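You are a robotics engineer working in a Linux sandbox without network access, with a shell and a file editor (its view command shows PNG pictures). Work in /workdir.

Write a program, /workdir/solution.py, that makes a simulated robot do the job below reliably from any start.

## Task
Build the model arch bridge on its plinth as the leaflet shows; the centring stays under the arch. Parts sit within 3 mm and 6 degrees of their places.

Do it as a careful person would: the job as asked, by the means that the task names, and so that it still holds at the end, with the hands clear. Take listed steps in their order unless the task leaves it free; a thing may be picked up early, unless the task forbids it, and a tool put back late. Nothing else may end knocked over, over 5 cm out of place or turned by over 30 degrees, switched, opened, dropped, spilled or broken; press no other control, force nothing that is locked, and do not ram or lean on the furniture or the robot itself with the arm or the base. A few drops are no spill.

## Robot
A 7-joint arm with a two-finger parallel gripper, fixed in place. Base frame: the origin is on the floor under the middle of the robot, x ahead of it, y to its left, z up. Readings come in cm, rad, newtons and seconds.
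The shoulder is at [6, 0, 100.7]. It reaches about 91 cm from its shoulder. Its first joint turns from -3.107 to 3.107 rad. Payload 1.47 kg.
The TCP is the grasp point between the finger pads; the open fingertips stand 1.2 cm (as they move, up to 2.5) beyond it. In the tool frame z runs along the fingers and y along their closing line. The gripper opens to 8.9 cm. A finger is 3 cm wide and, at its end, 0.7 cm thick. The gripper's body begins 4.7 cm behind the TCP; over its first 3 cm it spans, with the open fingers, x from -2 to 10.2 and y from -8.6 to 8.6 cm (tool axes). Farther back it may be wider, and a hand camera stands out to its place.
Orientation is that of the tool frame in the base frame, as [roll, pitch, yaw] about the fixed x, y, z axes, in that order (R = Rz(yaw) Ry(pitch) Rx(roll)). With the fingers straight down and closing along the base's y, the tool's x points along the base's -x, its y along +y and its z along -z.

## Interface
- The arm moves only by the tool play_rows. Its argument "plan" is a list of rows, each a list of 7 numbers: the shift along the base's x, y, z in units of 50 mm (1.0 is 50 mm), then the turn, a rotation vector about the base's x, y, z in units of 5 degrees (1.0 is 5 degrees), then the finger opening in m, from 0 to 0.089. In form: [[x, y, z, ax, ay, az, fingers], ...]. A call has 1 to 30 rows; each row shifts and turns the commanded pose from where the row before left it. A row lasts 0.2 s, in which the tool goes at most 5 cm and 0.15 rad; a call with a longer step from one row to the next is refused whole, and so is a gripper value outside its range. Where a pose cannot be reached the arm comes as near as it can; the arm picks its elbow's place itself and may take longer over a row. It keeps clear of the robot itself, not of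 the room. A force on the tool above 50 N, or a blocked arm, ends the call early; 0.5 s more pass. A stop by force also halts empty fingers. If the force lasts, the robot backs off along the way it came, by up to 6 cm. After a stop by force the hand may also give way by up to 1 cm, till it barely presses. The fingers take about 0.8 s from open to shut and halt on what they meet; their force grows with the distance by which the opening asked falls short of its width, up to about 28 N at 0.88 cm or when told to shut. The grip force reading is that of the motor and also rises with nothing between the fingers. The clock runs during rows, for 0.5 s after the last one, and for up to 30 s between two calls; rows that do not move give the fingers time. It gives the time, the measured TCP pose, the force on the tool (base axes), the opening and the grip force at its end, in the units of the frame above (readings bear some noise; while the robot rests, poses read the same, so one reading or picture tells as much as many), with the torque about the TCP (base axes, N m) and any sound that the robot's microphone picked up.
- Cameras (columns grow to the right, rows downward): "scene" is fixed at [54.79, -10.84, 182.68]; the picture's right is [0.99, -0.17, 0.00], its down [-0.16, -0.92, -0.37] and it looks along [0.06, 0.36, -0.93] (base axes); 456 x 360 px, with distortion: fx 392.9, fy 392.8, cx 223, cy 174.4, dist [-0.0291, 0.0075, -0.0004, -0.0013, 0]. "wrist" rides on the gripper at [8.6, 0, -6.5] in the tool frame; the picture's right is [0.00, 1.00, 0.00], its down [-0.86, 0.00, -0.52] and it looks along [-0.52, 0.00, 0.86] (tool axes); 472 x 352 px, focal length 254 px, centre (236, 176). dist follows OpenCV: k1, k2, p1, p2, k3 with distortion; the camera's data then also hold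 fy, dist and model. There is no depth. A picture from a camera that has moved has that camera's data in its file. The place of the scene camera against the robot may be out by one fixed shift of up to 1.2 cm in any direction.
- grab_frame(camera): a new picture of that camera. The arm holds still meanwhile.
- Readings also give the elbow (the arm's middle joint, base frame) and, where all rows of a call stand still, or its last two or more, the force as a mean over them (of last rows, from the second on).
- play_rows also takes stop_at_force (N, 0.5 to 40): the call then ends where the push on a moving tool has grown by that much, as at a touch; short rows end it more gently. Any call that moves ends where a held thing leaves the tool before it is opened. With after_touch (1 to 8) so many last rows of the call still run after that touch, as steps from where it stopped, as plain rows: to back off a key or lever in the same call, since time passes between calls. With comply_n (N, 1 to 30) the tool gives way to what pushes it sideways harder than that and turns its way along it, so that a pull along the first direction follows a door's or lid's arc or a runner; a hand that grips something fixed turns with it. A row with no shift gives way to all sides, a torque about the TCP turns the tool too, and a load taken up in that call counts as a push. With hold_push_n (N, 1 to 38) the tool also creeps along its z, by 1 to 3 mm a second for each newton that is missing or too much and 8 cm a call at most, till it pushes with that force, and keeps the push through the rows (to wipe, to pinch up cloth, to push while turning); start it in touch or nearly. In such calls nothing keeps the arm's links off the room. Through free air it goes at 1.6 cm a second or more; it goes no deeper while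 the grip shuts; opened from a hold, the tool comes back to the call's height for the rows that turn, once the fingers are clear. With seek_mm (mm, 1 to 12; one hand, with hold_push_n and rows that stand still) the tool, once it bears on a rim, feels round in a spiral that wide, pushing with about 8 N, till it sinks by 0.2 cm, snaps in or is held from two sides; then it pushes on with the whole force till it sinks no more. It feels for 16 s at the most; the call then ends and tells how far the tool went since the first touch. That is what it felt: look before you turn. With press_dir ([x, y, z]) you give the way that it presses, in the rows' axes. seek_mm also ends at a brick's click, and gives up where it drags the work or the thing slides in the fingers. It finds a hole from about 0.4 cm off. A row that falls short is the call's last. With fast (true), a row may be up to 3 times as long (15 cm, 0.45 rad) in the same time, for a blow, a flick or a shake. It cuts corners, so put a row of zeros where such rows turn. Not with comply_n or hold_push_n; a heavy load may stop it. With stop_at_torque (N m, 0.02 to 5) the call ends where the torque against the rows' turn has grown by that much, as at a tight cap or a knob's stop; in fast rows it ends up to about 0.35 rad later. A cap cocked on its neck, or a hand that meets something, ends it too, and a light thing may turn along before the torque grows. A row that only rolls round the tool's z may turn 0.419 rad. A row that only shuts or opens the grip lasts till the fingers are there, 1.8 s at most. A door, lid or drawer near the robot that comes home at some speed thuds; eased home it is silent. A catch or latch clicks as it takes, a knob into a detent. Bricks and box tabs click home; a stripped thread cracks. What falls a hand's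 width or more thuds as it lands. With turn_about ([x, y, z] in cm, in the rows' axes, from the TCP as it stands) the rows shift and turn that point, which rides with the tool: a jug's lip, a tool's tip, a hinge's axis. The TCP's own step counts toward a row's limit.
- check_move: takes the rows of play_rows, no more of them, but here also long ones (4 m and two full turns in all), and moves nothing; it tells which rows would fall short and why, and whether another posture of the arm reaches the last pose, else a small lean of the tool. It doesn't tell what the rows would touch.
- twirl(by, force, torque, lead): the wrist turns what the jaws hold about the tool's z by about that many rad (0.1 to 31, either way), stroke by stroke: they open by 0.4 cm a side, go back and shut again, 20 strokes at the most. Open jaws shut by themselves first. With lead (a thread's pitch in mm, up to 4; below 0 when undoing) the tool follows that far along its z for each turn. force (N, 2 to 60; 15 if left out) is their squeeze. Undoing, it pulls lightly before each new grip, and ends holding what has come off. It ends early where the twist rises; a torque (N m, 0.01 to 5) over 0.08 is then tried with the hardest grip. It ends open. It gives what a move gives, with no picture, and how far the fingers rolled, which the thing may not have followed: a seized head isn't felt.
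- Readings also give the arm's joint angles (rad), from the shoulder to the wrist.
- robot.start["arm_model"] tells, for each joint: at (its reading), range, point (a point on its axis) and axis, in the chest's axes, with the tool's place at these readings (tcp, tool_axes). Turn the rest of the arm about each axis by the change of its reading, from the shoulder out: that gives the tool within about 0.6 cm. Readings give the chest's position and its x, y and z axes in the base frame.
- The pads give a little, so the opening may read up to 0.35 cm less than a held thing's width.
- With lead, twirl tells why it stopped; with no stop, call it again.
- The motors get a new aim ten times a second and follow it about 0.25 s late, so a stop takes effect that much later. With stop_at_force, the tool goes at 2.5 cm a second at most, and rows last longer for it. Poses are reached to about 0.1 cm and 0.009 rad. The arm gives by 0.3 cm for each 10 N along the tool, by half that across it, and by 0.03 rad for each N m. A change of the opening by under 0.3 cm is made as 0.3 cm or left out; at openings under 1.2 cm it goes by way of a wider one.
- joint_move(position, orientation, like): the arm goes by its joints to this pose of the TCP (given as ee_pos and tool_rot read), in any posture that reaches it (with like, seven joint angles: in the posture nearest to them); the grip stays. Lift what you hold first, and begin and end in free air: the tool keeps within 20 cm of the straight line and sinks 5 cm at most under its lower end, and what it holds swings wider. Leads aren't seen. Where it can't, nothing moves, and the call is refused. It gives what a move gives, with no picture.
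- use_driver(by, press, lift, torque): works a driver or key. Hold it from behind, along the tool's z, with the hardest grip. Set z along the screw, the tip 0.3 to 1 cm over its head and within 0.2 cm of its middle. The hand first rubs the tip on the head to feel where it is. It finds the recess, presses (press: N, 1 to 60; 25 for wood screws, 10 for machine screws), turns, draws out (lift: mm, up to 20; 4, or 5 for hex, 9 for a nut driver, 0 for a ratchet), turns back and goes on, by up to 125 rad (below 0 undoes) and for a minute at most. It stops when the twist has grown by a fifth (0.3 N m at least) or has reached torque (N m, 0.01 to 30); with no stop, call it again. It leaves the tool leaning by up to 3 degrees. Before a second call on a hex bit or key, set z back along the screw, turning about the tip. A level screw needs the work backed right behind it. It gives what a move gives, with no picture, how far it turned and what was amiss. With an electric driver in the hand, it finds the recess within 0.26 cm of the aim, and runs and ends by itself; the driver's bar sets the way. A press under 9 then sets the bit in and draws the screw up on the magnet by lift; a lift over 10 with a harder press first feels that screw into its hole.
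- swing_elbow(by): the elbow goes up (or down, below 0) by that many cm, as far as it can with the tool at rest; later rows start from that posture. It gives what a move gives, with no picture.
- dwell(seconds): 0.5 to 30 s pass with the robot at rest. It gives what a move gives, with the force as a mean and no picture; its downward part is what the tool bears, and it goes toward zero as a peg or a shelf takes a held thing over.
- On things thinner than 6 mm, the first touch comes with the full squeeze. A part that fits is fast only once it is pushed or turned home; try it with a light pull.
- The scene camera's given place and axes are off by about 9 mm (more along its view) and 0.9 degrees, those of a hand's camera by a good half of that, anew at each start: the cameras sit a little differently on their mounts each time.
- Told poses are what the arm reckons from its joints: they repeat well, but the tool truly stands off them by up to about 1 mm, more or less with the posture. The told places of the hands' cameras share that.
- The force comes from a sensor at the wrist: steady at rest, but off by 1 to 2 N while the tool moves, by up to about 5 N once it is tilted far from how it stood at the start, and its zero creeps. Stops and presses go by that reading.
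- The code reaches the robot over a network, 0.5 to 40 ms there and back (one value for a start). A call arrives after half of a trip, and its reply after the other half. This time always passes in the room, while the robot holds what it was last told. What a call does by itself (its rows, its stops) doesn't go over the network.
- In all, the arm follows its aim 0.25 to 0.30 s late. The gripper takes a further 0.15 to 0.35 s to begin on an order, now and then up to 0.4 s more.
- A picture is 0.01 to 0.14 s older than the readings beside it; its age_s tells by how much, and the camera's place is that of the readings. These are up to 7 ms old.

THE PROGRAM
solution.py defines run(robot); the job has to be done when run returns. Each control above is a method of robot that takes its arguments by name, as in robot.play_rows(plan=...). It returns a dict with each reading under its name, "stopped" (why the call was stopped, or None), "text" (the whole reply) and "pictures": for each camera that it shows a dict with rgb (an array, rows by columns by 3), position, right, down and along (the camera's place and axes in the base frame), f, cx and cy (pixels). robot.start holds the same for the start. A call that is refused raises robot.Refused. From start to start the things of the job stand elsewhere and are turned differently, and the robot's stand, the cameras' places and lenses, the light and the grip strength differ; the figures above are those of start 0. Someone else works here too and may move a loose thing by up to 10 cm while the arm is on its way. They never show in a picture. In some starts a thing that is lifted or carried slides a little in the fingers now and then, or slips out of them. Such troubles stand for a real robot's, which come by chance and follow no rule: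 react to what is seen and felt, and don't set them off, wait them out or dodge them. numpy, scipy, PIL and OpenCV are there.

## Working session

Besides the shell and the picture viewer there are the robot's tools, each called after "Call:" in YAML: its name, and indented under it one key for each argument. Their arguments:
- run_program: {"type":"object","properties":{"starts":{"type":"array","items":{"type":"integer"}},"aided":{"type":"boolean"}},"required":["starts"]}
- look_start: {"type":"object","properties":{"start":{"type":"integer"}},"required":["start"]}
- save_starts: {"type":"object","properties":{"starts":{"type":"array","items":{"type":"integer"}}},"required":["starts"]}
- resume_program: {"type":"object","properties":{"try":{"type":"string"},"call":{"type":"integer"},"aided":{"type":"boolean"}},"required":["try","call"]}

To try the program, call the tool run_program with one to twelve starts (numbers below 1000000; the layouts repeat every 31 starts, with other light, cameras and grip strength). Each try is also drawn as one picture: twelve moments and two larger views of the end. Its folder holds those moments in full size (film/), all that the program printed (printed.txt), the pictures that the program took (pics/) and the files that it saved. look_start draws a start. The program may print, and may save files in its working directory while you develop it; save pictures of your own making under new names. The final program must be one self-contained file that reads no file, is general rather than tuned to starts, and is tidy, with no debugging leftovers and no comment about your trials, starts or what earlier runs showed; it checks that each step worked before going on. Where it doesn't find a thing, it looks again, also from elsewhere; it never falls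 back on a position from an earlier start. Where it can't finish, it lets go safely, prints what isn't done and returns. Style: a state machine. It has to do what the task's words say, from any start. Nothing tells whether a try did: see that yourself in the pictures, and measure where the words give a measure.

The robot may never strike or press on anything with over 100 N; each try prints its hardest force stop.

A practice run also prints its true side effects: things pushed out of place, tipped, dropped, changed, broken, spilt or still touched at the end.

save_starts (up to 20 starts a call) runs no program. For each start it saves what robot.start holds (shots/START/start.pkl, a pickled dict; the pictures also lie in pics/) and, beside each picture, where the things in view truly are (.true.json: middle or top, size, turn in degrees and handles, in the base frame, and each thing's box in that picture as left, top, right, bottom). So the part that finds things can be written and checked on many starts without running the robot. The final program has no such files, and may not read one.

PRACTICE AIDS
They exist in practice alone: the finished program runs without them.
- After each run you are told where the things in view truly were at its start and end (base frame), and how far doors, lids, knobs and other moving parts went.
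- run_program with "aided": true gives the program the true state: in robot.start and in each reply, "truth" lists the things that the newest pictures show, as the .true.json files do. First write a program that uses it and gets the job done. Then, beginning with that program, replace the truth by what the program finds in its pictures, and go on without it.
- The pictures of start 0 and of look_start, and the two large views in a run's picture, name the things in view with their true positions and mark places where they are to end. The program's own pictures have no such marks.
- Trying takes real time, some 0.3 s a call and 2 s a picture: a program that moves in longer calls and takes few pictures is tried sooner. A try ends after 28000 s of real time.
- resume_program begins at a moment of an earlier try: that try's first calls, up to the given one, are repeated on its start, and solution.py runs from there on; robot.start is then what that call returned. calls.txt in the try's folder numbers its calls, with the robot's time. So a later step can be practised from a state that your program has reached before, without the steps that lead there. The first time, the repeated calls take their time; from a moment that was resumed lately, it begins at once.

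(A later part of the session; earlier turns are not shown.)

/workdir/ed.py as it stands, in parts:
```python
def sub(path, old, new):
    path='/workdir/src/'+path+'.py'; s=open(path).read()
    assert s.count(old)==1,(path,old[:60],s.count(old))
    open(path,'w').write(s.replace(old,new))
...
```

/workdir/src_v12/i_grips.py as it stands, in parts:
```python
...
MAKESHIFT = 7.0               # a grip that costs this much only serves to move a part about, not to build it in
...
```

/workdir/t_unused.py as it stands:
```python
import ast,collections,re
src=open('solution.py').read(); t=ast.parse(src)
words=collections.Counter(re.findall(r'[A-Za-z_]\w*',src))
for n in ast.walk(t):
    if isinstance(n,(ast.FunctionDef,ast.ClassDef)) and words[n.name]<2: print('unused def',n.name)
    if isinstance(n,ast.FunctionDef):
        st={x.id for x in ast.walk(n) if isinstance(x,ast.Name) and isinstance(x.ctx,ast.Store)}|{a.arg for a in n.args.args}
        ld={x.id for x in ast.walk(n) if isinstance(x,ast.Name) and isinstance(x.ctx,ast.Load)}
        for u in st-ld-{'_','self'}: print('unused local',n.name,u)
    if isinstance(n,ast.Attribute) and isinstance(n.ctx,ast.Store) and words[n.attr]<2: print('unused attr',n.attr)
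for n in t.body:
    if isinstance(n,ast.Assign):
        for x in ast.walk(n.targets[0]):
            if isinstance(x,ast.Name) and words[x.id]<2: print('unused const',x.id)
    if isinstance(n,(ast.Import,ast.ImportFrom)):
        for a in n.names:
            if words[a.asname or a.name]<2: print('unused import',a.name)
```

```bash
cd /workdir; ls; cat build.sh; wc -l src/*
```

```text
build.sh
data
dev.py
ed.py
ends021.txt
ends033.txt
exp1.py
exp10.py
exp10b.py
exp11_last.py
exp11_moved.py
exp12.py
exp12b.py
exp2.py
exp3.py
exp4.py
exp5.py
exp6.py
exp7.py
exp7b.py
exp7c.py
exp8.py
exp8b.py
exp9.py
exp9b.py
f1.txt
f2.txt
fing.py
geo.py
judge.py
lay
lib.py
mk_exp6.py
mk_resume.py
mklay.py
mont.py
pics
pics.py
rec.py
runs
shots
show.py
show2.py
solution.py
solution_v11.py
solution_v6.py
src
src_v1
src_v10
src_v11
src_v12
src_v2
src_v3
src_v4
src_v5
src_v6
src_v7
src_v8
src_v9
start0
summ.sh
surv.py
t_acc.py
t_askew.py
t_board.py
t_built.py
t_cast.py
t_col.py
t_drop.py
t_e.py
t_fake.py
t_far.py
t_far2.py
t_far3.py
t_far4.py
t_find.py
t_flip.py
t_held.py
t_held2.py
t_held3.py
t_jm.py
t_kin.py
t_leaf.py
t_lean.py
t_lost.py
t_lost2.py
t_plan.py
t_r.py
t_ref.py
t_ref2.py
t_road.py
t_route.py
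t_route2.py
t_rw.py
t_slid.py
t_slides.py
t_slips.py
t_state.py
t_steps.py
t_trav.py
t_unused.py
t_x.py
v
#!/bin/bash
# build.sh [dev.py]: concatenates the sources to solution.py; without an argument the log() lines are stripped
cd /workdir
if [ -n "$1" ]; then cat src/*.py "$1" > solution.py; else cat src/*.py | grep -vE '^\s*(if [^:]*: )?log\(' > solution.py; fi
python -c "import ast;ast.parse(open('solution.py').read())" && wc -l solution.py
    88 src/a_head.py
    98 src/b_kin.py
   132 src/c_shape.py
   130 src/d_kit.py
   236 src/e_see.py
    60 src/f_find.py
   154 src/f_parts.py
    49 src/g_room.py
   270 src/h_arm.py
   122 src/i_grips.py
   237 src/j_bench.py
   236 src/k_plan.py
   344 src/m_job.py
  2156 total
```

```bash
cd /workdir; cat src/i_grips*; cat src/m_job*
```

```text
# ---------------------------------------------------------------- choosing grips

SPARES = (1.8, 1.0)           # how much wider than a part the fingers open
STAND_OFF = 5.0               # the way in and out along the fingers
MAKESHIFT = 7.0               # a grip that costs this much only serves to move a part about, not to build it in
PAD = np.array([(x, 0, -z) for x in np.arange(-1.25, 1.3, 0.5) for z in np.arange(0.25, 3.3, 0.5)])


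class Grips:
    """Ways to hold a part: tool poses in its frame, with the width gripped, the middle of the contact and a cost."""

    def __init__(self, tools, widths, contacts, kinds, costs):
        self.tools, self.widths, self.contacts, self.kinds, self.costs = tools, widths, contacts, kinds, costs

    def columns(self):
        return self.tools, self.widths, self.contacts, self.kinds, self.costs

    def __getitem__(self, rows):
        return Grips(*(column[rows] for column in self.columns()))


def grips_across(shape, closing, width, through, penalty, least_area=3.2, least_depth=1.2):
    """The grips that close along an axis, on faces `width` apart and evenly about the point `through`."""
    side = unit(np.cross(closing, Z if abs(closing[2]) < 0.9 else Y))
    angles = np.arange(36) * 10 * DEG
    axes = turn(np.outer(angles, closing)) @ np.array([side, closing, np.cross(side, closing)]).T
    step, reach = (0.35, 2.8) if shape.radius < 4 else (0.6, 6.6)
    offsets = np.array([(x, 0, z) for x in np.arange(-reach, reach + 0.1, step) for z in np.arange(-reach, 3.1, step)])
    kinds = np.repeat(np.arange(len(axes)), len(offsets))
    tips = (through + offsets @ axes.transpose(0, 2, 1)).reshape(-1, 3)
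    pads = tips[:, None] + PAD @ axes[kinds].transpose(0, 2, 1)
    bearing = np.min([np.clip(0.5 - shape.distance(pads + way * (width / 2 - 0.2) * closing) / 0.4, 0, 1)
                      for way in (-1, 1)], axis=0)
    areas, centres = 0.25 * bearing.sum(1), bearing @ PAD / (bearing.sum(1)[:, None] + 1e-9)
    rows = np.flatnonzero((areas > least_area) & (np.abs(centres[:, 0]) < 0.7) & (centres[:, 2] < -least_depth / 2))
    axes, tips, kinds = axes[kinds[rows]], tips[rows], kinds[rows]
    tools = poses(tips - fingertip(width) * axes[:, :, 2], axes)
    contacts = tips + np.einsum("nij,nj->ni", axes, centres[rows])
    costs = penalty + 2.5 * np.maximum(1 - areas[rows] / 7, 0) + 0.3 * np.abs(centres[rows, 0])
    both = Grips(np.concatenate([tools, tools @ pose(rotation=about_z(np.pi))]), np.full(2 * len(rows), width),
                 np.tile(contacts, (2, 1)), np.r_[kinds, kinds + 36], np.tile(costs, 2))
    room = np.min([clearance(both.tools @ pose(-back * Z), hand_solids(width + SPARES[1]), [Thing(shape, np.eye(4))])
                   for back in (-0.3, 2, 4)], axis=0)
    return both[room > 0.15]


@functools.lru_cache(maxsize=None)
def grips_for(shape):
    """All grips on a shape; those across its front and back come cheapest."""
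    pairs = [(Y, 2 * HALF, shape.middle, 0.0)]
    size = np.ptp(shape.corners, axis=0)
    if shape is PIER:
        column = shape.solids[0]
        pairs += [(X, np.ptp(column.corners[:, 0]), column.middle + 2 * Z, 0.2), (X, size[0], 1.4 * Z, 1.0),
                  (X, size[0], 1.4 * Z, MAKESHIFT, 1.0), (about_y(-15 * DEG) @ Z, 3.4, (-2.2, 0, 1.65), MAKESHIFT, 2.0)]
    else:
        pairs.append((Z, size[2], shape.middle, 0.5, 1.0 if shape is ROADWAY else 3.2))
    if shape in (STONE, KEYSTONE):
        pairs.append((X, size[0], shape.middle, 2.0, 1.5))
    elif shape is ROADWAY:
        pairs.append((Y, 2 * HALF, shape.middle + 0.3 * Z, MAKESHIFT, 2.0, 0.7))
        pairs += [(Y, 2 * HALF, shape.middle + end * X, MAKESHIFT) for end in (-14, 14)]
        pairs += [(Y, np.ptp(wall.corners[:, 1]), wall.middle, MAKESHIFT + 1, 2.0, 0.7) for wall in shape.solids[1:]]
    sets = [grips_across(shape, *pair) for pair in pairs]
    for k, grips in enumerate(sets):
        grips.kinds += 100 * k
    grips = Grips(*map(np.concatenate, zip(*(grips.columns() for grips in sets))))
    if shape is ROADWAY:
        grips.costs += 3.0 * ~shows_a_hole(grips.tools)
    elif shape in (STONE, KEYSTONE):
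        grips.costs += 0.6 * ~shows_two_faces(shape.solids[0], grips.tools)
    return grips


def shows_two_faces(solid, tools):
    """Whether the hand camera sees two faces of the solid in these grips, and so can tell how it is turned."""
    eyes = (tools @ CAMERA)[:, :3, 3]
    return np.sum(eyes @ solid.normals.T + solid.offsets > 0.12 * norm(eyes - solid.middle)[:, None], axis=1) > 1


def shows_a_hole(tools):
    """Whether the hand camera looks steeply down on one of the roadway's holes in these grips."""
    cameras = tools @ CAMERA
    rays = unit(np.array([[-PEG_X, 0, 0.7], [PEG_X, 0, 0.7]]) - cameras[:, None, :3, 3])
    return np.any((np.sum(rays * cameras[:, None, :3, 2], 2) > np.cos(27 * DEG)) & (rays[..., 2] < -0.8), axis=1)


def access(kinematics, shape, at, grips, obstacles, least=0.15):
    """The cost (inf if it can't be done) of taking or leaving a part at a pose by each grip, and the opening for it.

    The shut hand goes straight up and down, the open one along its fingers.  `at` may be one pose for each grip.
    """
    tools = at @ grips.tools
    levers = np.einsum("...ij,...j->...i", at[..., :2, :3], grips.contacts - shape.balance)
    tilts = np.arccos(np.clip(-tools[:, 2, 2], -1, 1))
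    allowed = tilts < np.where(grips.costs < MAKESHIFT, 82, 98) * DEG
    costs = np.where(allowed, tilts ** 2 + shape.volume * norm(levers) / 700, np.inf) + grips.costs / 2
    openings = grips.widths.copy()

    def room_along(rows, opening, steps):
        room = np.ones(len(rows))
        for step in steps:
            left = room > least
            room[left] = np.minimum(room[left], clearance(step(tools[rows[left]]), hand_solids(opening), obstacles, 1))
        return np.where(room > least, 4 * np.maximum(0.65 - room, 0) ** 2 + 0.3 * (1 - room), np.inf)

    rising = [functools.partial(shifted, shift=rise * Z) for rise in (0, 1, 3)]
    backing = [lambda t, back=back: t @ pose(-back * Z) for back in (0, 1.5, 3, STAND_OFF)]
    for width in np.unique(grips.widths):
        rows = np.flatnonzero((grips.widths == width) & (costs < np.inf))
        costs[rows] += room_along(rows, width, rising)
        rows = rows[costs[rows] < np.inf]
        options = [room_along(rows, width + spare, backing) + 0.8 * k for k, spare in enumerate(SPARES)]
        costs[rows] += np.min(options, axis=0)
        openings[rows] += np.take(SPARES, np.argmin(options, axis=0))
    for step in (rising[0], rising[-1], backing[-1]):
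        rows = np.flatnonzero(costs < np.inf)
        postures, strains = kinematics.best(step(tools[rows]))
        costs[rows] += np.where(arm_clearance(kinematics, postures, obstacles) > 0.8, strains / 5, np.inf)
    return costs, openings


# ---------------------------------------------------------------- the job

MOST_TROUBLES, MOST_MOVES = 20, 35
CLEAR = 13.5                  # a height over the board that no part reaches
ROLL, PITCH = 4.5 * DEG, 2.5 * DEG     # how far a part leans as it enters the pocket
LEEWAY = 0.15                 # how far it may be off sideways then
LIFT = 3.0                    # how far a part is lifted before the grip on it is checked
SEATED = 0.32                 # a part that bears this close over its place has gone in


class Job:
    """A state machine: each state is a method that returns the next one, or raises Trouble."""

    def __init__(self, robot):
        self.robot, self.arm = robot, Arm(robot)
        self.bench = Bench(self.arm)
        self.planner = Planner(self.bench)
        self.troubles = self.moves = self.doubts = self.dead_ends = 0
        self.plinth_views = []
        self.move = None          # the move under way
        self.focus = None         # the last place of work
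        self.seat = None          # the tool's pose with the held part in its place

    def run(self):
        state = self.locate
        while state:
            try:
                log("STATE", state.__name__, self.arm.reading["time_s"])
                state = state()
            except (Trouble, self.robot.Refused, ValueError) as trouble:
                print(f"{state.__name__}: {trouble}")
                log("TROUBLE", trouble)
                self.troubles += 1
                if state == self.give_up:
                    state = None
                elif self.troubles > MOST_TROUBLES:
                    state = self.give_up
                elif state != self.locate:
                    state = self.recover
        undone = [slot.name for slot in SLOTS if not self.bench.part_in(slot)]
        print("Not done: " + ", ".join(undone) if undone else "The bridge stands.")

    def locate(self):
        """Finds the plinth."""
        picture = (self.robot.grab_frame(camera="scene") if self.troubles else self.robot.start)["pictures"]["scene"]
        self.plinth_views = self.bench.find_site(picture, -90 + (0, 40, -40)[self.troubles % 3])
        return self.survey

    def survey(self):
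        """Looks over the whole board, and from other sides again till all parts are found."""
        bench, self.focus = self.bench, None
        for attempt, turn_by in enumerate((0, 35, -35, 70)):
            wishes = SIDE_VIEWS + ([] if self.plinth_views else PLINTH_VIEWS)
            views = [bench.look(x, y + turn_by / 10, distance, yaw + turn_by, tilt)
                     for x, y, distance, yaw, tilt in wishes]
            if not self.plinth_views:
                bench.review(views)
            views, self.plinth_views, bench.plinth_astray = self.plinth_views + views, [], False
            for seed in range(3):
                bench.find_missing(views, EVERYWHERE, 10 * attempt + 2 * seed)
            if not bench.missing():
                return self.choose
        print("Not found: " + ", ".join(shape.name for shape in bench.missing()))
        return self.give_up

    def inspect(self):
        """Measures the parts round the last place of work, and looks for any that aren't where they were."""
        bench = self.bench
        x, y, z = apply(inverse(bench.site), self.focus)
        views = [bench.look(x, y, 24, yaw, tilt, z) for yaw, tilt in ((-60, -15), (-20, 15))]
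        bench.review(views)
        if bench.missing() and not bench.plinth_astray:
            views += [bench.look(x, y, 34, yaw, tilt) for yaw, tilt in ((-60, 25), (-100, 0), (-160, 0))]
            bench.update(views)
            for seed in range(2):
                bench.find_missing(views, ((x - 18, x + 18), (max(y - 18, -21), min(y + 18, 28))), 2 * seed)
        log("misses", self.bench)
        return self.survey if bench.missing() or bench.plinth_astray else self.choose

    def choose(self):
        """Picks the next part and its grip; where none can be reached, the fingers may go closer to the leaflet."""
        if self.dead_ends > len(LEAFLETS) + 1 or self.moves > MOST_MOVES:
            return self.give_up
        self.bench.leaflet, self.dead_ends = LEAFLETS[min(self.dead_ends, len(LEAFLETS) - 1)], self.dead_ends + 1
        self.move, self.moves, self.dead_ends = self.planner.next_move(), self.moves + 1, 0
        if self.move is None:
            return self.check
        log("MOVE", self.move)
        self.focus = self.move.part.middle
        return self.approach

    def approach(self):
        """Brings the open fingers to the part, measuring it on the way."""
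        arm, bench, move = self.arm, self.bench, self.move
        part, obstacles = move.part, bench.obstacles()
        arm.set_fingers(move.opening)
        backs = np.arange(STAND_OFF, 11.1, 1.5)
        tools = part.at @ move.tool @ np.array([pose(-back * Z) for back in backs])
        free = (clearance(tools, hand_solids(move.opening), obstacles) > 0.3) & (arm.kinematics.best(tools)[1] < np.inf)
        self.planner.failed.append(part.at @ move.tool)
        arm.travel(tools[max(np.argmin(np.r_[free, False]) - 1, 0)], obstacles,
                   arm.kinematics.best(part.at @ move.tool, arm.joints)[0][0])
        for back in (STAND_OFF - 1, 0):
            view = arm.picture()
            seen, score = bench.refit(part, [view], spread=(0.15, 0.02))
            bench.update([view], least=0.45 - 0.2 * self.doubts)
            if part in bench.parts and score is not None and score < 0.7 - 0.15 * self.doubts:
                bench.forget(part)
            if bench.missing():
                self.doubts += 1
                raise Trouble("a part is no longer where it was")
            part.at = seen.at
            log("  part", part, score)
            if not arm.slide(part.at @ move.tool @ pose(-back * Z), speed=2.5 if back else 1.5, touch=4):
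                raise Trouble(f"the fingers don't get to the {part.shape.name}")
        return self.take

    def take(self):
        """Shuts the fingers on the part and lifts it."""
        arm, bench, move = self.arm, self.bench, self.move
        shape, width = move.part.shape, move.grip.widths[0]
        arm.set_fingers(width - SQUEEZE)
        log("  width", arm.width, arm.reading["grip_force"], arm.force)
        if not (arm.gripping and -0.65 < arm.width - width < (2.6 if move.askew else 0.3)):
            raise Trouble(f"the fingers haven't closed properly on the {shape.name}")
        self.planner.failed.pop()
        self.doubts = 0
        bench.forget(move.part)
        arm.held = Thing(shape, inverse(move.tool))
        if not arm.slide(shifted(arm.aim, LIFT * Z), speed=3):
            raise Trouble(f"the {shape.name} doesn't come up")
        bench.measure_held(arm.picture(), turning=inverse(move.grip.tools[0]) if move.askew else None)
        if not move.askew and self.slid_from(inverse(move.tool)) > 1:
            return self.put_back
        return self.line_up if move.slot else self.put_aside

    def slid_from(self, at):
        """How far the held part has slid from that pose in the fingers."""
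        held = self.arm.held
        return norm(apply(held.at, held.shape.core) - apply(at, held.shape.core)).max()

    def put_back(self):
        """Lets a part that has slid too far to be carried safely down again, to take it anew."""
        arm, move = self.arm, self.move
        print(f"The {arm.held.shape.name} has slid in the fingers and is taken anew.")
        self.planner.failed.append(move.part.at @ move.tool)
        arm.slide(shifted(arm.aim, -LIFT * Z), speed=1, touch=3)
        move.target = move.part.at
        return self.release

    def held_grip(self):
        """The grip as it has been measured."""
        grip, tool = self.move.grip, inverse(self.arm.held.at)
        contact = apply(tool @ inverse(grip.tools[0]), grip.contacts)
        return Grips(tool[None], np.array([self.arm.width]), contact, grip.kinds, grip.costs)

    def can_leave(self, target):
        """Whether the part, held as it is now, can be left at that pose; notes how far to open there."""
        costs, openings = access(self.arm.kinematics, self.arm.held.shape, target, self.held_grip(),
                                 self.bench.obstacles(), least=0.04)
        log("  access", costs, openings)
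        if costs[0] < np.inf:
            self.move.opening = openings[0]
        return costs[0] < np.inf

    def line_up(self):
        """Carries the part to just over its slot, and sets it true there by what the hand camera shows."""
        arm, bench, move = self.arm, self.bench, self.move
        held, obstacles, target = arm.held, bench.obstacles(), bench.fitted(move.slot, move.target)
        if not self.can_leave(target):
            return self.put_aside
        hover, slack, as_taken = shifted(target, move.slot.hover * Z + move.bias), np.zeros(6), held.at
        posture = arm.kinematics.best(target @ inverse(held.at), arm.joints)[0][0]
        beside = shifted(hover @ inverse(held.at), -(9.5 if held.shape is ROADWAY else 4.5) * bench.plinth.at[:3, 1])
        if clearance(beside, hand_solids(arm.width, held), obstacles)[0] > 1:
            arm.carry(beside, obstacles, posture)
            view = self.view_of_held(slack, 2 * ARM_NOISE)
            slack = view.slack
            if not arm.slide(view.tool @ inverse(view.hand) @ hover @ inverse(held.at), speed=4, touch=6):
                raise Trouble("the way to the bridge is blocked")
        else:
            arm.carry(hover @ inverse(held.at), obstacles, posture)
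        self.focus = apply(target, held.shape.middle)
        foot = held.shape.middle * [1, 1, 0]
        for _ in range(4):
            view = self.view_of_held(slack, ARM_NOISE / 2)
            miss = difference(view.hand @ held.at, hover)
            log("  hover miss", miss, difference(arm.aim, view.tool))
            if norm(miss[3:]) < 0.012 and norm(miss[:3]) < 0.4:
                arm.slide(shifted(arm.aim, apply(hover, foot) - apply(view.hand @ held.at, foot)), speed=2)
                break
            arm.slide(view.tool @ inverse(view.hand) @ hover @ inverse(held.at), speed=3)
        self.seat = shifted(arm.aim, -move.slot.hover * Z)
        return self.put_aside if self.slid_from(as_taken) > 0.35 and not self.can_leave(target) else self.lower

    def view_of_held(self, slack, spread):
        """A picture, placed by the plinth in it, in which the held part has been measured."""
        view = self.arm.picture()
        self.arm.check_hold()
        view.slack = slack
        self.bench.steady(view, spread)
        if self.bench.plinth_astray:
            raise Trouble("the plinth is no longer where it was")
        self.bench.measure_held(view)
        return view

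    def lower(self):
        """Lets the part down till it bears; where it catches on something, lifts it to line it up anew."""
        arm, move, shape = self.arm, self.move, self.arm.held.shape
        arm.rest()
        unloaded = arm.force, arm.moment
        if arm.slide(shifted(self.seat, 1.2 * Z), speed=1.2, touch=3):
            if shape in (PIER, CENTRING):
                self.tip_into_pocket()
            else:
                arm.slide(shifted(self.seat, -0.5 * Z), speed=0.5, touch=3)
        arm.check_hold()
        gap = (arm.measured @ arm.held.at)[2, 3] - (self.seat @ arm.held.at)[2, 3]
        log("  gap", gap, (arm.force - unloaded[0]) @ self.bench.site[:3, :3], arm.moment - unloaded[1])
        if gap > SEATED:
            move.catches, move.bias = move.catches + 1, move.bias + self.way_off(unloaded, gap)
            arm.slide(shifted(arm.aim, (move.slot.hover - gap) * Z), speed=2)
            if move.catches > 4:
                raise Trouble(f"the {shape.name} doesn't go into its place")
            return self.line_up
        if shape is PIER:
            arm.slide(shifted(arm.aim, (PIER_SET_IN + 0.13) * move.target[:3, 0]), speed=0.6)
            log("  pushed", (arm.force - unloaded[0]) @ self.bench.site[:3, :3])
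        return self.release

    def tip_into_pocket(self):
        """The pocket is tight, so one corner goes in first and up to the rail; there the part is set upright."""
        arm, held = self.arm, self.arm.held

        def tool(side, roll, pitch, aside, height):
            corner = np.array([held.shape.corners[:, 0].min(), side * HALF, 0])
            lean = turn([-side * roll * ROLL, -pitch * PITCH * (held.shape is PIER), 0])
            leaning = pose(corner + (0, side * aside, height), lean) @ pose(-corner)
            return self.seat @ held.at @ leaning @ inverse(held.at)

        def room(side):
            at = tool(side, 1, 1, 0, 0.2)
            reached = arm.kinematics.best(at, arm.joints)[1][0] < np.inf
            return reached * clearance(at, hand_solids(arm.width), self.bench.obstacles(), 0.6)[0]

        side = max((1, -1) if self.move.catches % 2 else (-1, 1), key=room)
        if room(side) > 0:
            arm.slide(tool(side, 1, 1, -LEEWAY, 1.0), speed=1)
            arm.slide(tool(side, 1, 1, -LEEWAY, -0.4), speed=0.5, touch=3)
            height = arm.measured[2, 3] - tool(side, 1, 1, -LEEWAY, 0)[2, 3]
            log("  corner", side, height)
            if height > 0.37:
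                return
            for roll, pitch, aside in ((1, 1, -LEEWAY), (1, 1, LEEWAY), (0, 1, LEEWAY), (0, 0, LEEWAY / 3)):
                arm.slide(tool(side, roll, pitch, aside, height + 0.1), speed=0.4)
                log("    in", arm.force @ self.bench.site[:3, :3])
        arm.slide(shifted(arm.aim, (self.seat[2, 3] - 0.5 - arm.aim[2, 3]) * Z), speed=0.5, touch=3)

    def way_off(self, unloaded, gap):
        """Presses the caught part on lightly, and gives a small shift away from what it bears on."""
        arm, axes = self.arm, self.bench.plinth.at[:3, :3]
        arm.slide(shifted(arm.aim, -0.2 * Z), speed=1)
        arm.rest()
        force, moment = arm.force - unloaded[0], arm.moment - unloaded[1]
        foot = apply(arm.aim @ arm.held.at, arm.held.shape.middle * [1, 1, 0])
        arm_of_force = arm.aim[:3, 3] + 100 * np.cross(force, moment) / (force @ force + 0.1) - foot
        contact = (arm_of_force - force * arm_of_force[2] / max(force[2], 1)) @ axes
        log("  caught", force @ axes, contact)
        if arm.held.shape in (PIER, CENTRING):
            axis = 0 if gap > 1.2 else 1
            return -0.08 * np.sign(contact[axis]) * axes[:, axis]
        return 0.1 * unit(force * [1, 1, 0])

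    def put_aside(self):
        """Sets the held part down at a free spot on the board."""
        arm, bench, move = self.arm, self.bench, self.move
        tried = any(move.target is at for at in self.planner.visited)
        if move.slot or tried or not self.can_leave(move.target):
            part = Thing(arm.held.shape, arm.aim @ arm.held.at)
            spot = self.planner.best_spot(part, self.held_grip(), np.zeros(1))[0]
            move.slot, move.target = None, move.part.at if spot is None else spot
            if not self.can_leave(move.target):
                raise Trouble(f"there is no room to set the {part.shape.name} down")
        self.seat = move.target @ inverse(arm.held.at)
        self.planner.visited.append(move.target)
        arm.carry(shifted(self.seat, 3 * Z), bench.obstacles(), arm.kinematics.best(self.seat, arm.joints)[0][0])
        self.focus = apply(move.target, arm.held.shape.middle)
        arm.slide(shifted(self.seat, -1.2 * Z), speed=1, touch=3)
        arm.check_hold()
        log("  gap", arm.measured[2, 3] - self.seat[2, 3])
        return self.release

    def release(self):
        """Opens the fingers and draws them back."""
        arm, bench, move = self.arm, self.bench, self.move
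        bench.newest = Thing(arm.held.shape, move.target)
        bench.parts.append(bench.newest)
        arm.set_fingers(move.opening)
        arm.held = None
        if not arm.slide(arm.aim @ pose(-STAND_OFF * Z), speed=2.5, touch=5):
            raise Trouble("the fingers don't come free")
        return self.inspect

    def recover(self):
        """Gets the hand clear, finds out whether it still holds the part, and has things looked over."""
        arm, bench = self.arm, self.bench
        arm.rest()
        if arm.held and not arm.gripping:
            self.focus = np.r_[apply(arm.aim @ arm.held.at, arm.held.shape.middle)[:2], bench.site[2, 3] + 3]
            arm.held = None
        elif arm.gripping and not arm.held:
            arm.set_fingers(self.move.opening)
        arm.withdraw(bench.fixtures() + bench.parts, bench.site[2, 3] + CLEAR)
        if arm.held:
            return self.put_aside
        return self.survey if self.focus is None or len(self.planner.failed) % 3 == 2 else self.inspect

    def check(self):
        """Looks the finished bridge over, with the hand well clear of it."""
        bench = self.bench
        x, y, _ = apply(inverse(bench.site), bench.plinth.middle)
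        bench.newest = None
        bench.review([bench.look(x, y, 30, yaw, -15, 6) for yaw in (-45, -90, -135)])
        log("misses", self.bench)
        if bench.missing():
            return self.survey
        return None if len(bench.built()) == len(SLOTS) else self.choose

    def give_up(self):
        """Sets down what is still held, straight under the hand, and draws the hand clear."""
        arm, bench = self.arm, self.bench
        if arm.held:
            arm.slide(shifted(arm.aim, (bench.site[2, 3] + DESK - arm.aim[2, 3]) * Z), speed=2.5, touch=3)
            arm.set_fingers(arm.width + SPARES[1])
            arm.held = None
        if self.move:
            arm.withdraw(bench.fixtures() + bench.parts, bench.site[2, 3] + CLEAR + 3)
        return None


def run(robot):
    Job(robot).run()
```

```bash
cd /workdir; python - <<'E'
from ed import sub
sub('m_job', """        if not (arm.gripping and -0.65 < arm.width - width < (2.6 if move.askew else 0.3)):
""", """        excess = 2.6 if move.askew else 0.8 if move.grip.costs[0] >= MAKESHIFT else 0.3
        if not (arm.gripping and -0.65 < arm.width - width < excess):
""")
E
diff -r src src_v12; cat src/h_arm.py; (timeout 170 python t_fake.py 2 | tail -5) & (timeout 170 python t_fake.py 6 | tail -5) & wait
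```

```text
diff -r src/m_job.py src_v12/m_job.py
126,127c126
<         excess = 2.6 if move.askew else 0.8 if move.grip.costs[0] >= MAKESHIFT else 0.3
<         if not (arm.gripping and -0.65 < arm.width - width < excess):
---
>         if not (arm.gripping and -0.65 < arm.width - width < (2.6 if move.askew else 0.3)):


# ---------------------------------------------------------------- moving the arm

SQUEEZE = 1.3                 # the fingers are told to shut this much further than a part is wide
BERTH = 1.5                   # the gap that is kept to things on the way, where there is room
STRIDE = 0.3                  # the most that a joint turns in one move


class Trouble(Exception):
    """A step has not worked."""


class NoWay(Trouble):
    """The arm can't get somewhere."""


class Arm:
    """The robot's controls, with the commanded pose kept in `aim`."""

    def __init__(self, robot):
        self.robot, self.kinematics, self.mount = robot, Kinematics(robot.start), Mount()
        self.reading, self.opening = robot.start, OPEN
        self.aim = self.measured
        self.held = self.last_picture = None

    @property
    def measured(self):
        return pose(self.reading["ee_pos"], Rotation.from_euler("xyz", self.reading["tool_rot"]).as_matrix())

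    @property
    def joints(self):
        return np.array(self.reading["joint angles"], float)

    @property
    def width(self):
        return self.reading["grip_width"]

    @property
    def gripping(self):
        return self.width > self.opening + (SQUEEZE / 3 if self.opening else 0.1)

    @property
    def force(self):
        return np.array(self.reading["ft_force"], float)

    @property
    def moment(self):
        return np.array(self.reading["moment"], float)

    def note(self, reply, aim):
        """Takes in a reply; true if the move has come to its aim."""
        self.reading = reply
        miss = difference(self.measured, aim)
        arrived = not reply["stopped"] and norm(miss[:3]) < 0.35 and norm(miss[3:]) < 0.03
        self.aim = aim if arrived else self.measured
        if not arrived: log("  not arrived", reply["stopped"], miss)
        return arrived

    def slide(self, goal, speed=8.0, touch=None):
        """Goes straight to the pose at that many cm a second, or till the push has grown by `touch` N."""
        step = difference(self.aim, goal)
        count = int(min(max(norm(step[:3]) / (0.2 * speed), norm(step[3:]) / 0.1), 29)) + 1
        row = [float(v) for v in np.r_[step[:3] / 5, step[3:] / (5 * DEG)] / count] + [self.opening / 100]
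        guard = {} if touch is None else {"stop_at_force": touch}
        return self.note(self.robot.play_rows(plan=[row] * count, **guard), goal)

    def set_fingers(self, opening):
        self.opening = float(np.clip(opening, 0, OPEN))
        self.note(self.robot.play_rows(plan=[[0.0] * 6 + [self.opening / 100]] * 2), self.aim)

    def rest(self):
        self.note(self.robot.dwell(seconds=0.5), self.aim)

    def check_hold(self):
        if not self.gripping:
            raise Trouble(f"the {self.held.shape.name} has slipped out")

    def picture(self):
        self.rest()
        self.last_picture = self.robot.grab_frame(camera="wrist")["pictures"]["wrist"]
        view = View(self.last_picture, self.width, self.mount)
        log("picture", view)
        return view

    def room(self, postures, thing):
        """For each posture, the room between the thing and the arm with what it holds."""
        tools, solids = self.kinematics.forward(postures)[0], hand_solids(self.width, self.held)
        if thing.shape is BRINK:
            return thing.distance(tools[:, :3] @ np.r_[self.held.middle, 1])
        return np.minimum(clearance(tools, solids, [thing]), arm_clearance(self.kinematics, postures, [thing]))

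    def path_is_free(self, first, last, obstacles, wanted):
        """Whether the path by the joints keeps that far from all things, or near its ends as far as they do."""
        part = np.linspace(0, 1, int(np.abs(last - first).max() / 0.025) + 4)
        postures = first + part[:, None] * (last - first)
        tools = self.kinematics.forward(postures)[0]
        places = tools[:, :3, 3]
        line = unit(places[-1] - places[0])
        nearest = places[0] + np.clip((places - places[0]) @ line, 0, norm(places[-1] - places[0]))[:, None] * line
        if norm(places - nearest).max() > 16 or places[:, 2].min() < places[[0, -1], 2].min() - 3.5:
            return False
        gone = np.r_[0, np.cumsum(norm(np.diff(places, axis=0)) + 10 * norm(np.diff(tools[:, :3, 0], axis=0)))]
        growth = 0.15 * np.maximum(np.array([gone, gone[-1] - gone]) - 3, 0) - 0.1
        rooms = (self.room(postures, thing) for thing in obstacles)
        return all(np.all(room >= np.minimum(np.min(room[[0, -1], None] + growth, axis=0), wanted)) for room in rooms)

    def stops(self, last, obstacles, wanted):
        """The present posture, the last one, and free ones in between: higher up, nearer to the robot, drawn back."""
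        postures, ends = [self.joints, last], self.kinematics.forward([self.joints, last])[0][:, :3, 3]
        for part in np.linspace(0, 1, 7):
            near, place = self.joints + part * (last - self.joints), ends[0] + part * (ends[1] - ends[0])
            axes = self.kinematics.forward(near)[0][0, :3, :3]
            shifts = [inwards * (self.kinematics.shoulder - place) for inwards in (0, 0.1, 0.2, 0.32)]
            shifts += [-back * axes[:, 2] for back in (4, 9, 16) if part in (0, 1)]
            places = [place + rise * Z + shift * (X + Y) for rise in (0, 3, 6, 10, 14, 19, 25, 32) for shift in shifts]
            tools = poses(places, [axes] * len(places))
            angles, strains = self.kinematics.best(tools, near, 2.0)
            postures += list(angles[strains < np.inf])
        postures = np.array(postures)
        for thing in obstacles:
            room, apart = self.room(postures, thing), norm(postures[:, None] - postures[:2])
            postures = postures[room >= np.minimum(np.min(room[:2] + apart, axis=1) - 0.1, wanted)]
        return postures

    def route(self, last, obstacles, wanted):
        """The postures that lead on a free way to the last one, or None; each leg is only checked once it is needed."""
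        if self.path_is_free(self.joints, last, obstacles, wanted):
            return [last]
        stops = self.stops(last, obstacles, wanted)
        places = self.kinematics.forward(stops)[0][:, :3, 3]
        lengths = (norm(stops[:, None] - stops) + norm(places[:, None] - places) / 20) ** 2 + 0.3

        @functools.lru_cache(maxsize=None)
        def free(a, b):
            return self.path_is_free(stops[a], stops[b], obstacles, wanted)

        for _ in range(80):
            before, way = dijkstra(lengths, indices=0, return_predecessors=True)[1], [1]
            while way[0] > 0:
                way.insert(0, before[way[0]])
            if way[0] < 0:
                break
            blocked = [leg for leg in zip(way, way[1:]) if not free(*leg)]
            if not blocked:
                short = [0]
                while short[-1] != 1:
                    short.append(next(stop for stop in way[::-1] if free(short[-1], stop)))
                return list(stops[short[1:]])
            lengths[tuple(np.transpose(blocked))] = np.inf
        return None

    def withdraw(self, obstacles, height):
        """Rises straight by the freest way till the hand and what it holds are above that height."""
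        solids = hand_solids(self.width, self.held)
        rise = height - min(apply(self.aim, solid.corners)[:, 2].min() for solid, _ in solids)
        if rise < 0.3:
            return
        inwards, back = unit((self.kinematics.shoulder - self.aim[:3, 3]) * [1, 1, 0]), -self.aim[:3, 2]
        ways = np.array([Z + a * back + b * inwards for b in (0, 0.3, 0.8) for a in (0, 1, 4)])
        shifts = rise * ways / ways[:, 2:]
        ends = poses(self.aim[:3, 3] + shifts, np.tile(self.aim[:3, :3], (len(shifts), 1, 1)))
        room = np.array([np.sum(clearance([shifted(self.aim, part * shift) for part in np.linspace(0.1, 1, 10)],
                                          solids, obstacles, 0.5)) for shift in shifts])
        cost = self.kinematics.best(ends)[1] / 20 + norm(shifts) / (20 * rise) - room
        if cost.min() == np.inf or not self.slide(ends[np.argmin(cost)], speed=2.5, touch=8):
            raise Trouble("the hand can't be drawn clear")

    def travel(self, goal, obstacles, like=None, shunned=()):
        """Goes by the joints to the pose, ending in a posture like the one given.

        The way leads round the obstacles and, if it can, round the shunned things, of which the first matters most.
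        """
        near, pull = (self.joints, 0.08) if like is None else (like, 3.0)
        postures, strain = self.kinematics.best(goal, near, pull)
        if strain[0] == np.inf:
            raise NoWay("a pose is out of reach")
        wishes = [(shunned, BERTH), (shunned, 0.7)] + [(shunned[:1], 0.7)] * (len(shunned) > 1) + [((), 0.5)]
        for things, wanted in wishes:
            route = self.route(postures[0], [*obstacles, *things], wanted)
            log("  route", len(route or []), len(things), wanted)
            if route:
                for angles in route:
                    self.swing(angles)
                return
        raise NoWay("no free way for the arm")

    def carry(self, goal, obstacles, like):
        """Takes the held part up, across and down to the pose.

        It goes over the desk, and so high that, should it slip, it falls clear of the fingers and isn't dragged along.
        """
        solids, corners = hand_solids(self.width, self.held), apply(self.held.at, self.held.shape.corners)
        tips = [(x, 0, fingertip(self.width)) for x in (-1.5, 1.5)]
        depth = max(apply(tool, corners)[:, 2].max() - apply(tool, tips)[:, 2].min() for tool in (self.aim, goal))
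        floors = [Thing(thing.shape, shifted(thing.at, (min(depth, 5.0) - BERTH) * Z))
                  for thing in obstacles if thing.shape in (DESK_TOP, BOARD, PLINTH)]
        brink = [Thing(BRINK, thing.at) for thing in obstacles if thing.shape is BOARD]

        def over(tool):
            tools = np.array([shifted(tool, rise * Z) for rise in np.arange(0, 6.1, 0.5)])
            room = clearance(tools, solids, obstacles)
            free = (room > min(room[0], BERTH) - 0.1) & (self.kinematics.best(tools)[1] < np.inf)
            return tools[np.argmin(np.r_[free[1:], False] & (clearance(tools, solids, floors) < BERTH))]

        first, last = over(self.aim), over(goal)
        log("  carry", depth, first[2, 3] - self.aim[2, 3], last[2, 3] - goal[2, 3])
        if first[2, 3] > self.aim[2, 3]:
            self.slide(first, speed=4)
            self.check_hold()
        self.travel(last, obstacles, like, brink + floors)
        if last[2, 3] > goal[2, 3] and not self.slide(goal, speed=2.5, touch=6):
            raise Trouble(f"the {self.held.shape.name} can't be let down")

    def swing(self, angles):
        """Goes along the straight path by the joints in short strides, as over long ones the arm may stray from it.

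        Where it gets no further, it goes back the way it came.
        """
        stops = np.linspace(self.joints, angles, int(np.abs(angles - self.joints).max() / STRIDE) + 2)
        for k in range(1, len(stops)):
            if not self.stride(stops[k]):
                for stop in stops[k - 1::-1]:
                    self.stride(stop)
                raise NoWay("the arm refuses a move")

    def stride(self, angles, halvings=2):
        """One move by the joints; where it is refused, the same path is gone in halves.  False if that is, too."""
        stop = self.kinematics.forward(angles)[0][0]
        log("  JM0", self.joints, angles)
        try:
            reply = self.robot.joint_move(
                position=[float(v) for v in stop[:3, 3]], like=[float(v) for v in angles],
                orientation=[float(v) for v in Rotation.from_matrix(stop[:3, :3]).as_euler("xyz")])
        except self.robot.Refused:
            log("  refused", halvings, self.joints, angles)
            halfway = (self.joints + angles) / 2
            return halvings > 0 and self.stride(halfway, halvings - 1) and self.stride(angles, halvings - 1)
        if not self.note(reply, stop) and reply["stopped"]:
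            raise Trouble(f"the arm was stopped ({reply['stopped']})")
        log("  JM1", self.joints - angles)
        if np.abs(self.joints - angles).max() > 3 * STRIDE:
            raise NoWay("the arm has taken another posture")
        return True

    def look(self, target, distance, yaw, tilt, obstacles):
        """A picture of the target from the free viewpoint that comes nearest to the wish."""
        wishes = np.array([(a, b, c, d) for a in np.arange(-180, 180, 20) * DEG for b in np.arange(-45, 46, 15) * DEG
                           for c in (-0.35, 0, 0.35) for d in (1, 1.2, 1.5) if -35 * DEG < tilt + b < 65 * DEG])
        axes = about_z(yaw + wishes[:, 0]) @ about_y(-tilt - wishes[:, 1]) @ hand_turn(0)
        rays = np.einsum("nij,nj->ni", axes @ CAMERA[:3, :3], unit(np.outer(wishes[:, 2], X) - 0.1 * Y + Z))
        eyes = target - distance * wishes[:, 3:] * rays
        tools = poses(eyes - axes @ CAMERA[:3, 3], axes)
        postures, strain = self.kinematics.best(tools, self.joints)
        wish = hand_turn(yaw, tilt) @ CAMERA[:3, :3] @ unit(Z - 0.1 * Y)
        cost = (3 * norm(rays - wish) + 0.4 * np.abs(wishes[:, 0]) + np.abs(wishes[:, 2]) + 2 * wishes[:, 3]
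                + 0.5 * strain + 0.05 * np.abs(postures - self.joints).max(1))
        cost[clearance(tools, hand_solids(self.width, self.held), obstacles) < 2.5] = np.inf
        cost[arm_clearance(self.kinematics, postures, obstacles) < 2.5] = np.inf
        for thing in obstacles:
            if thing.distance(target) > 1:
                cost += 2 * thing.hides(target, eyes)
        for k in np.argsort(cost)[:6]:
            if cost[k] < np.inf:
                try:
                    self.travel(tools[k], obstacles)
                    return self.picture()
                except NoWay:
                    continue
        raise NoWay("no viewpoint can be reached")
layout 2
   c5.9+2.0+4.0   c5.8+2.0+4.0   c3.8+1.0+0.0   c2.5+0.0+0.0   c2.9+1.5+0.0   c3.8+1.0+0.0   c3.2+0.5+0.0   c3.2+0.5+0.0   c2.3+0.0+0.0   c1.6+0.0+0.0The bridge stands.
   y/z -5/17 -5/21 -10/10 -12/16 0/19 -0/18 -13/12 -12/14 -11/16 -13/14
   moves 10 troubles 0 time 708 legs 25 | stone[37, 0, 1]>[-22, 5, 2][-1.   0.   0.2] k124 t59/31
   cpu 88
layout 6
```

```bash
cd /workdir; ./build.sh; awk 'length>120' solution.py; python t_unused.py; grep -n "log(" solution.py; rm -rf src_v13; cp -r src src_v13; cp solution.py solution_v13.py
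cat judge.py; head -3 ends033.txt
```

```text
2124 solution.py
unused def __getitem__
256:    """The room that a thing takes (convex solids) and its looks: its edges and the range of log(red / green)."""
287:        spacing = 0.1 * 1.3 ** round(np.log(spacing / 0.1) / np.log(1.3))
493:        self.red_to_green = np.log((self.colour[..., 0] + 8) / (self.colour[..., 1] + 8))
713:        red, green, blue = np.log(cv2.GaussianBlur(image.astype(np.float32), (0, 0), 1) + 12).transpose(2, 0, 1)
# end states typed from the replies: plinth xy yaw | piers | centring | stones | keystone | roadway
import numpy as np,sys,re
def judge(line):
    name,rest=line.split(':'); v=[np.array([float(x) for x in p.split()]) for p in rest.split('|')]
    pl=v[0]; a=np.radians(pl[2]); R=np.array([[np.cos(a),np.sin(a),0],[-np.sin(a),np.cos(a),0],[0,0,1]])
    want=np.array([(s*x,0,z) for x,z in((10,88.0),(0,85.9),(6.48,87.53),(3.56,89.65),(0,90.6),(0,93.4)) for s in(-1,1)])
    P=np.concatenate(v[1:]).reshape(-1,3); L=(P-[pl[0],pl[1],0])@R.T
    e=np.linalg.norm(L[:,None]-want,axis=2); print(name,len(P),'parts, distinct places',len(set(e.argmin(1))),'worst mm',round(10*e.min(1).max(),1))
for l in open(sys.argv[1]):
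    if l.strip(): judge(l)
500031: 60.9 -0.5 -90 | 60.9 -10.5 88.0 60.9 9.6 88.0 60.9 -0.5 85.9 60.9 -6.9 87.5 61.0 6.0 87.5 60.9 3.1 89.6 60.9 -4.0 89.7 60.9 -0.4 90.6 60.9 -0.4 93.4
500032: 61.1 25.0 -45 | 68.2 17.9 88.0 54.0 32.2 88.0 61.1 25.1 85.9 56.6 29.7 87.5 58.6 27.6 89.7 63.7 22.6 89.6 65.7 20.5 87.5 61.2 25.1 90.6 61.1 25.1 93.4
500033: 54.2 25.1 -45 | 61.3 18.1 88.0 47.1 32.2 88.0 54.2 25.1 85.9 49.7 29.8 87.5 58.8 20.6 87.5 51.8 27.7 89.7 56.7 22.6 89.6 54.3 25.1 90.6 54.3 25.2 93.4
```

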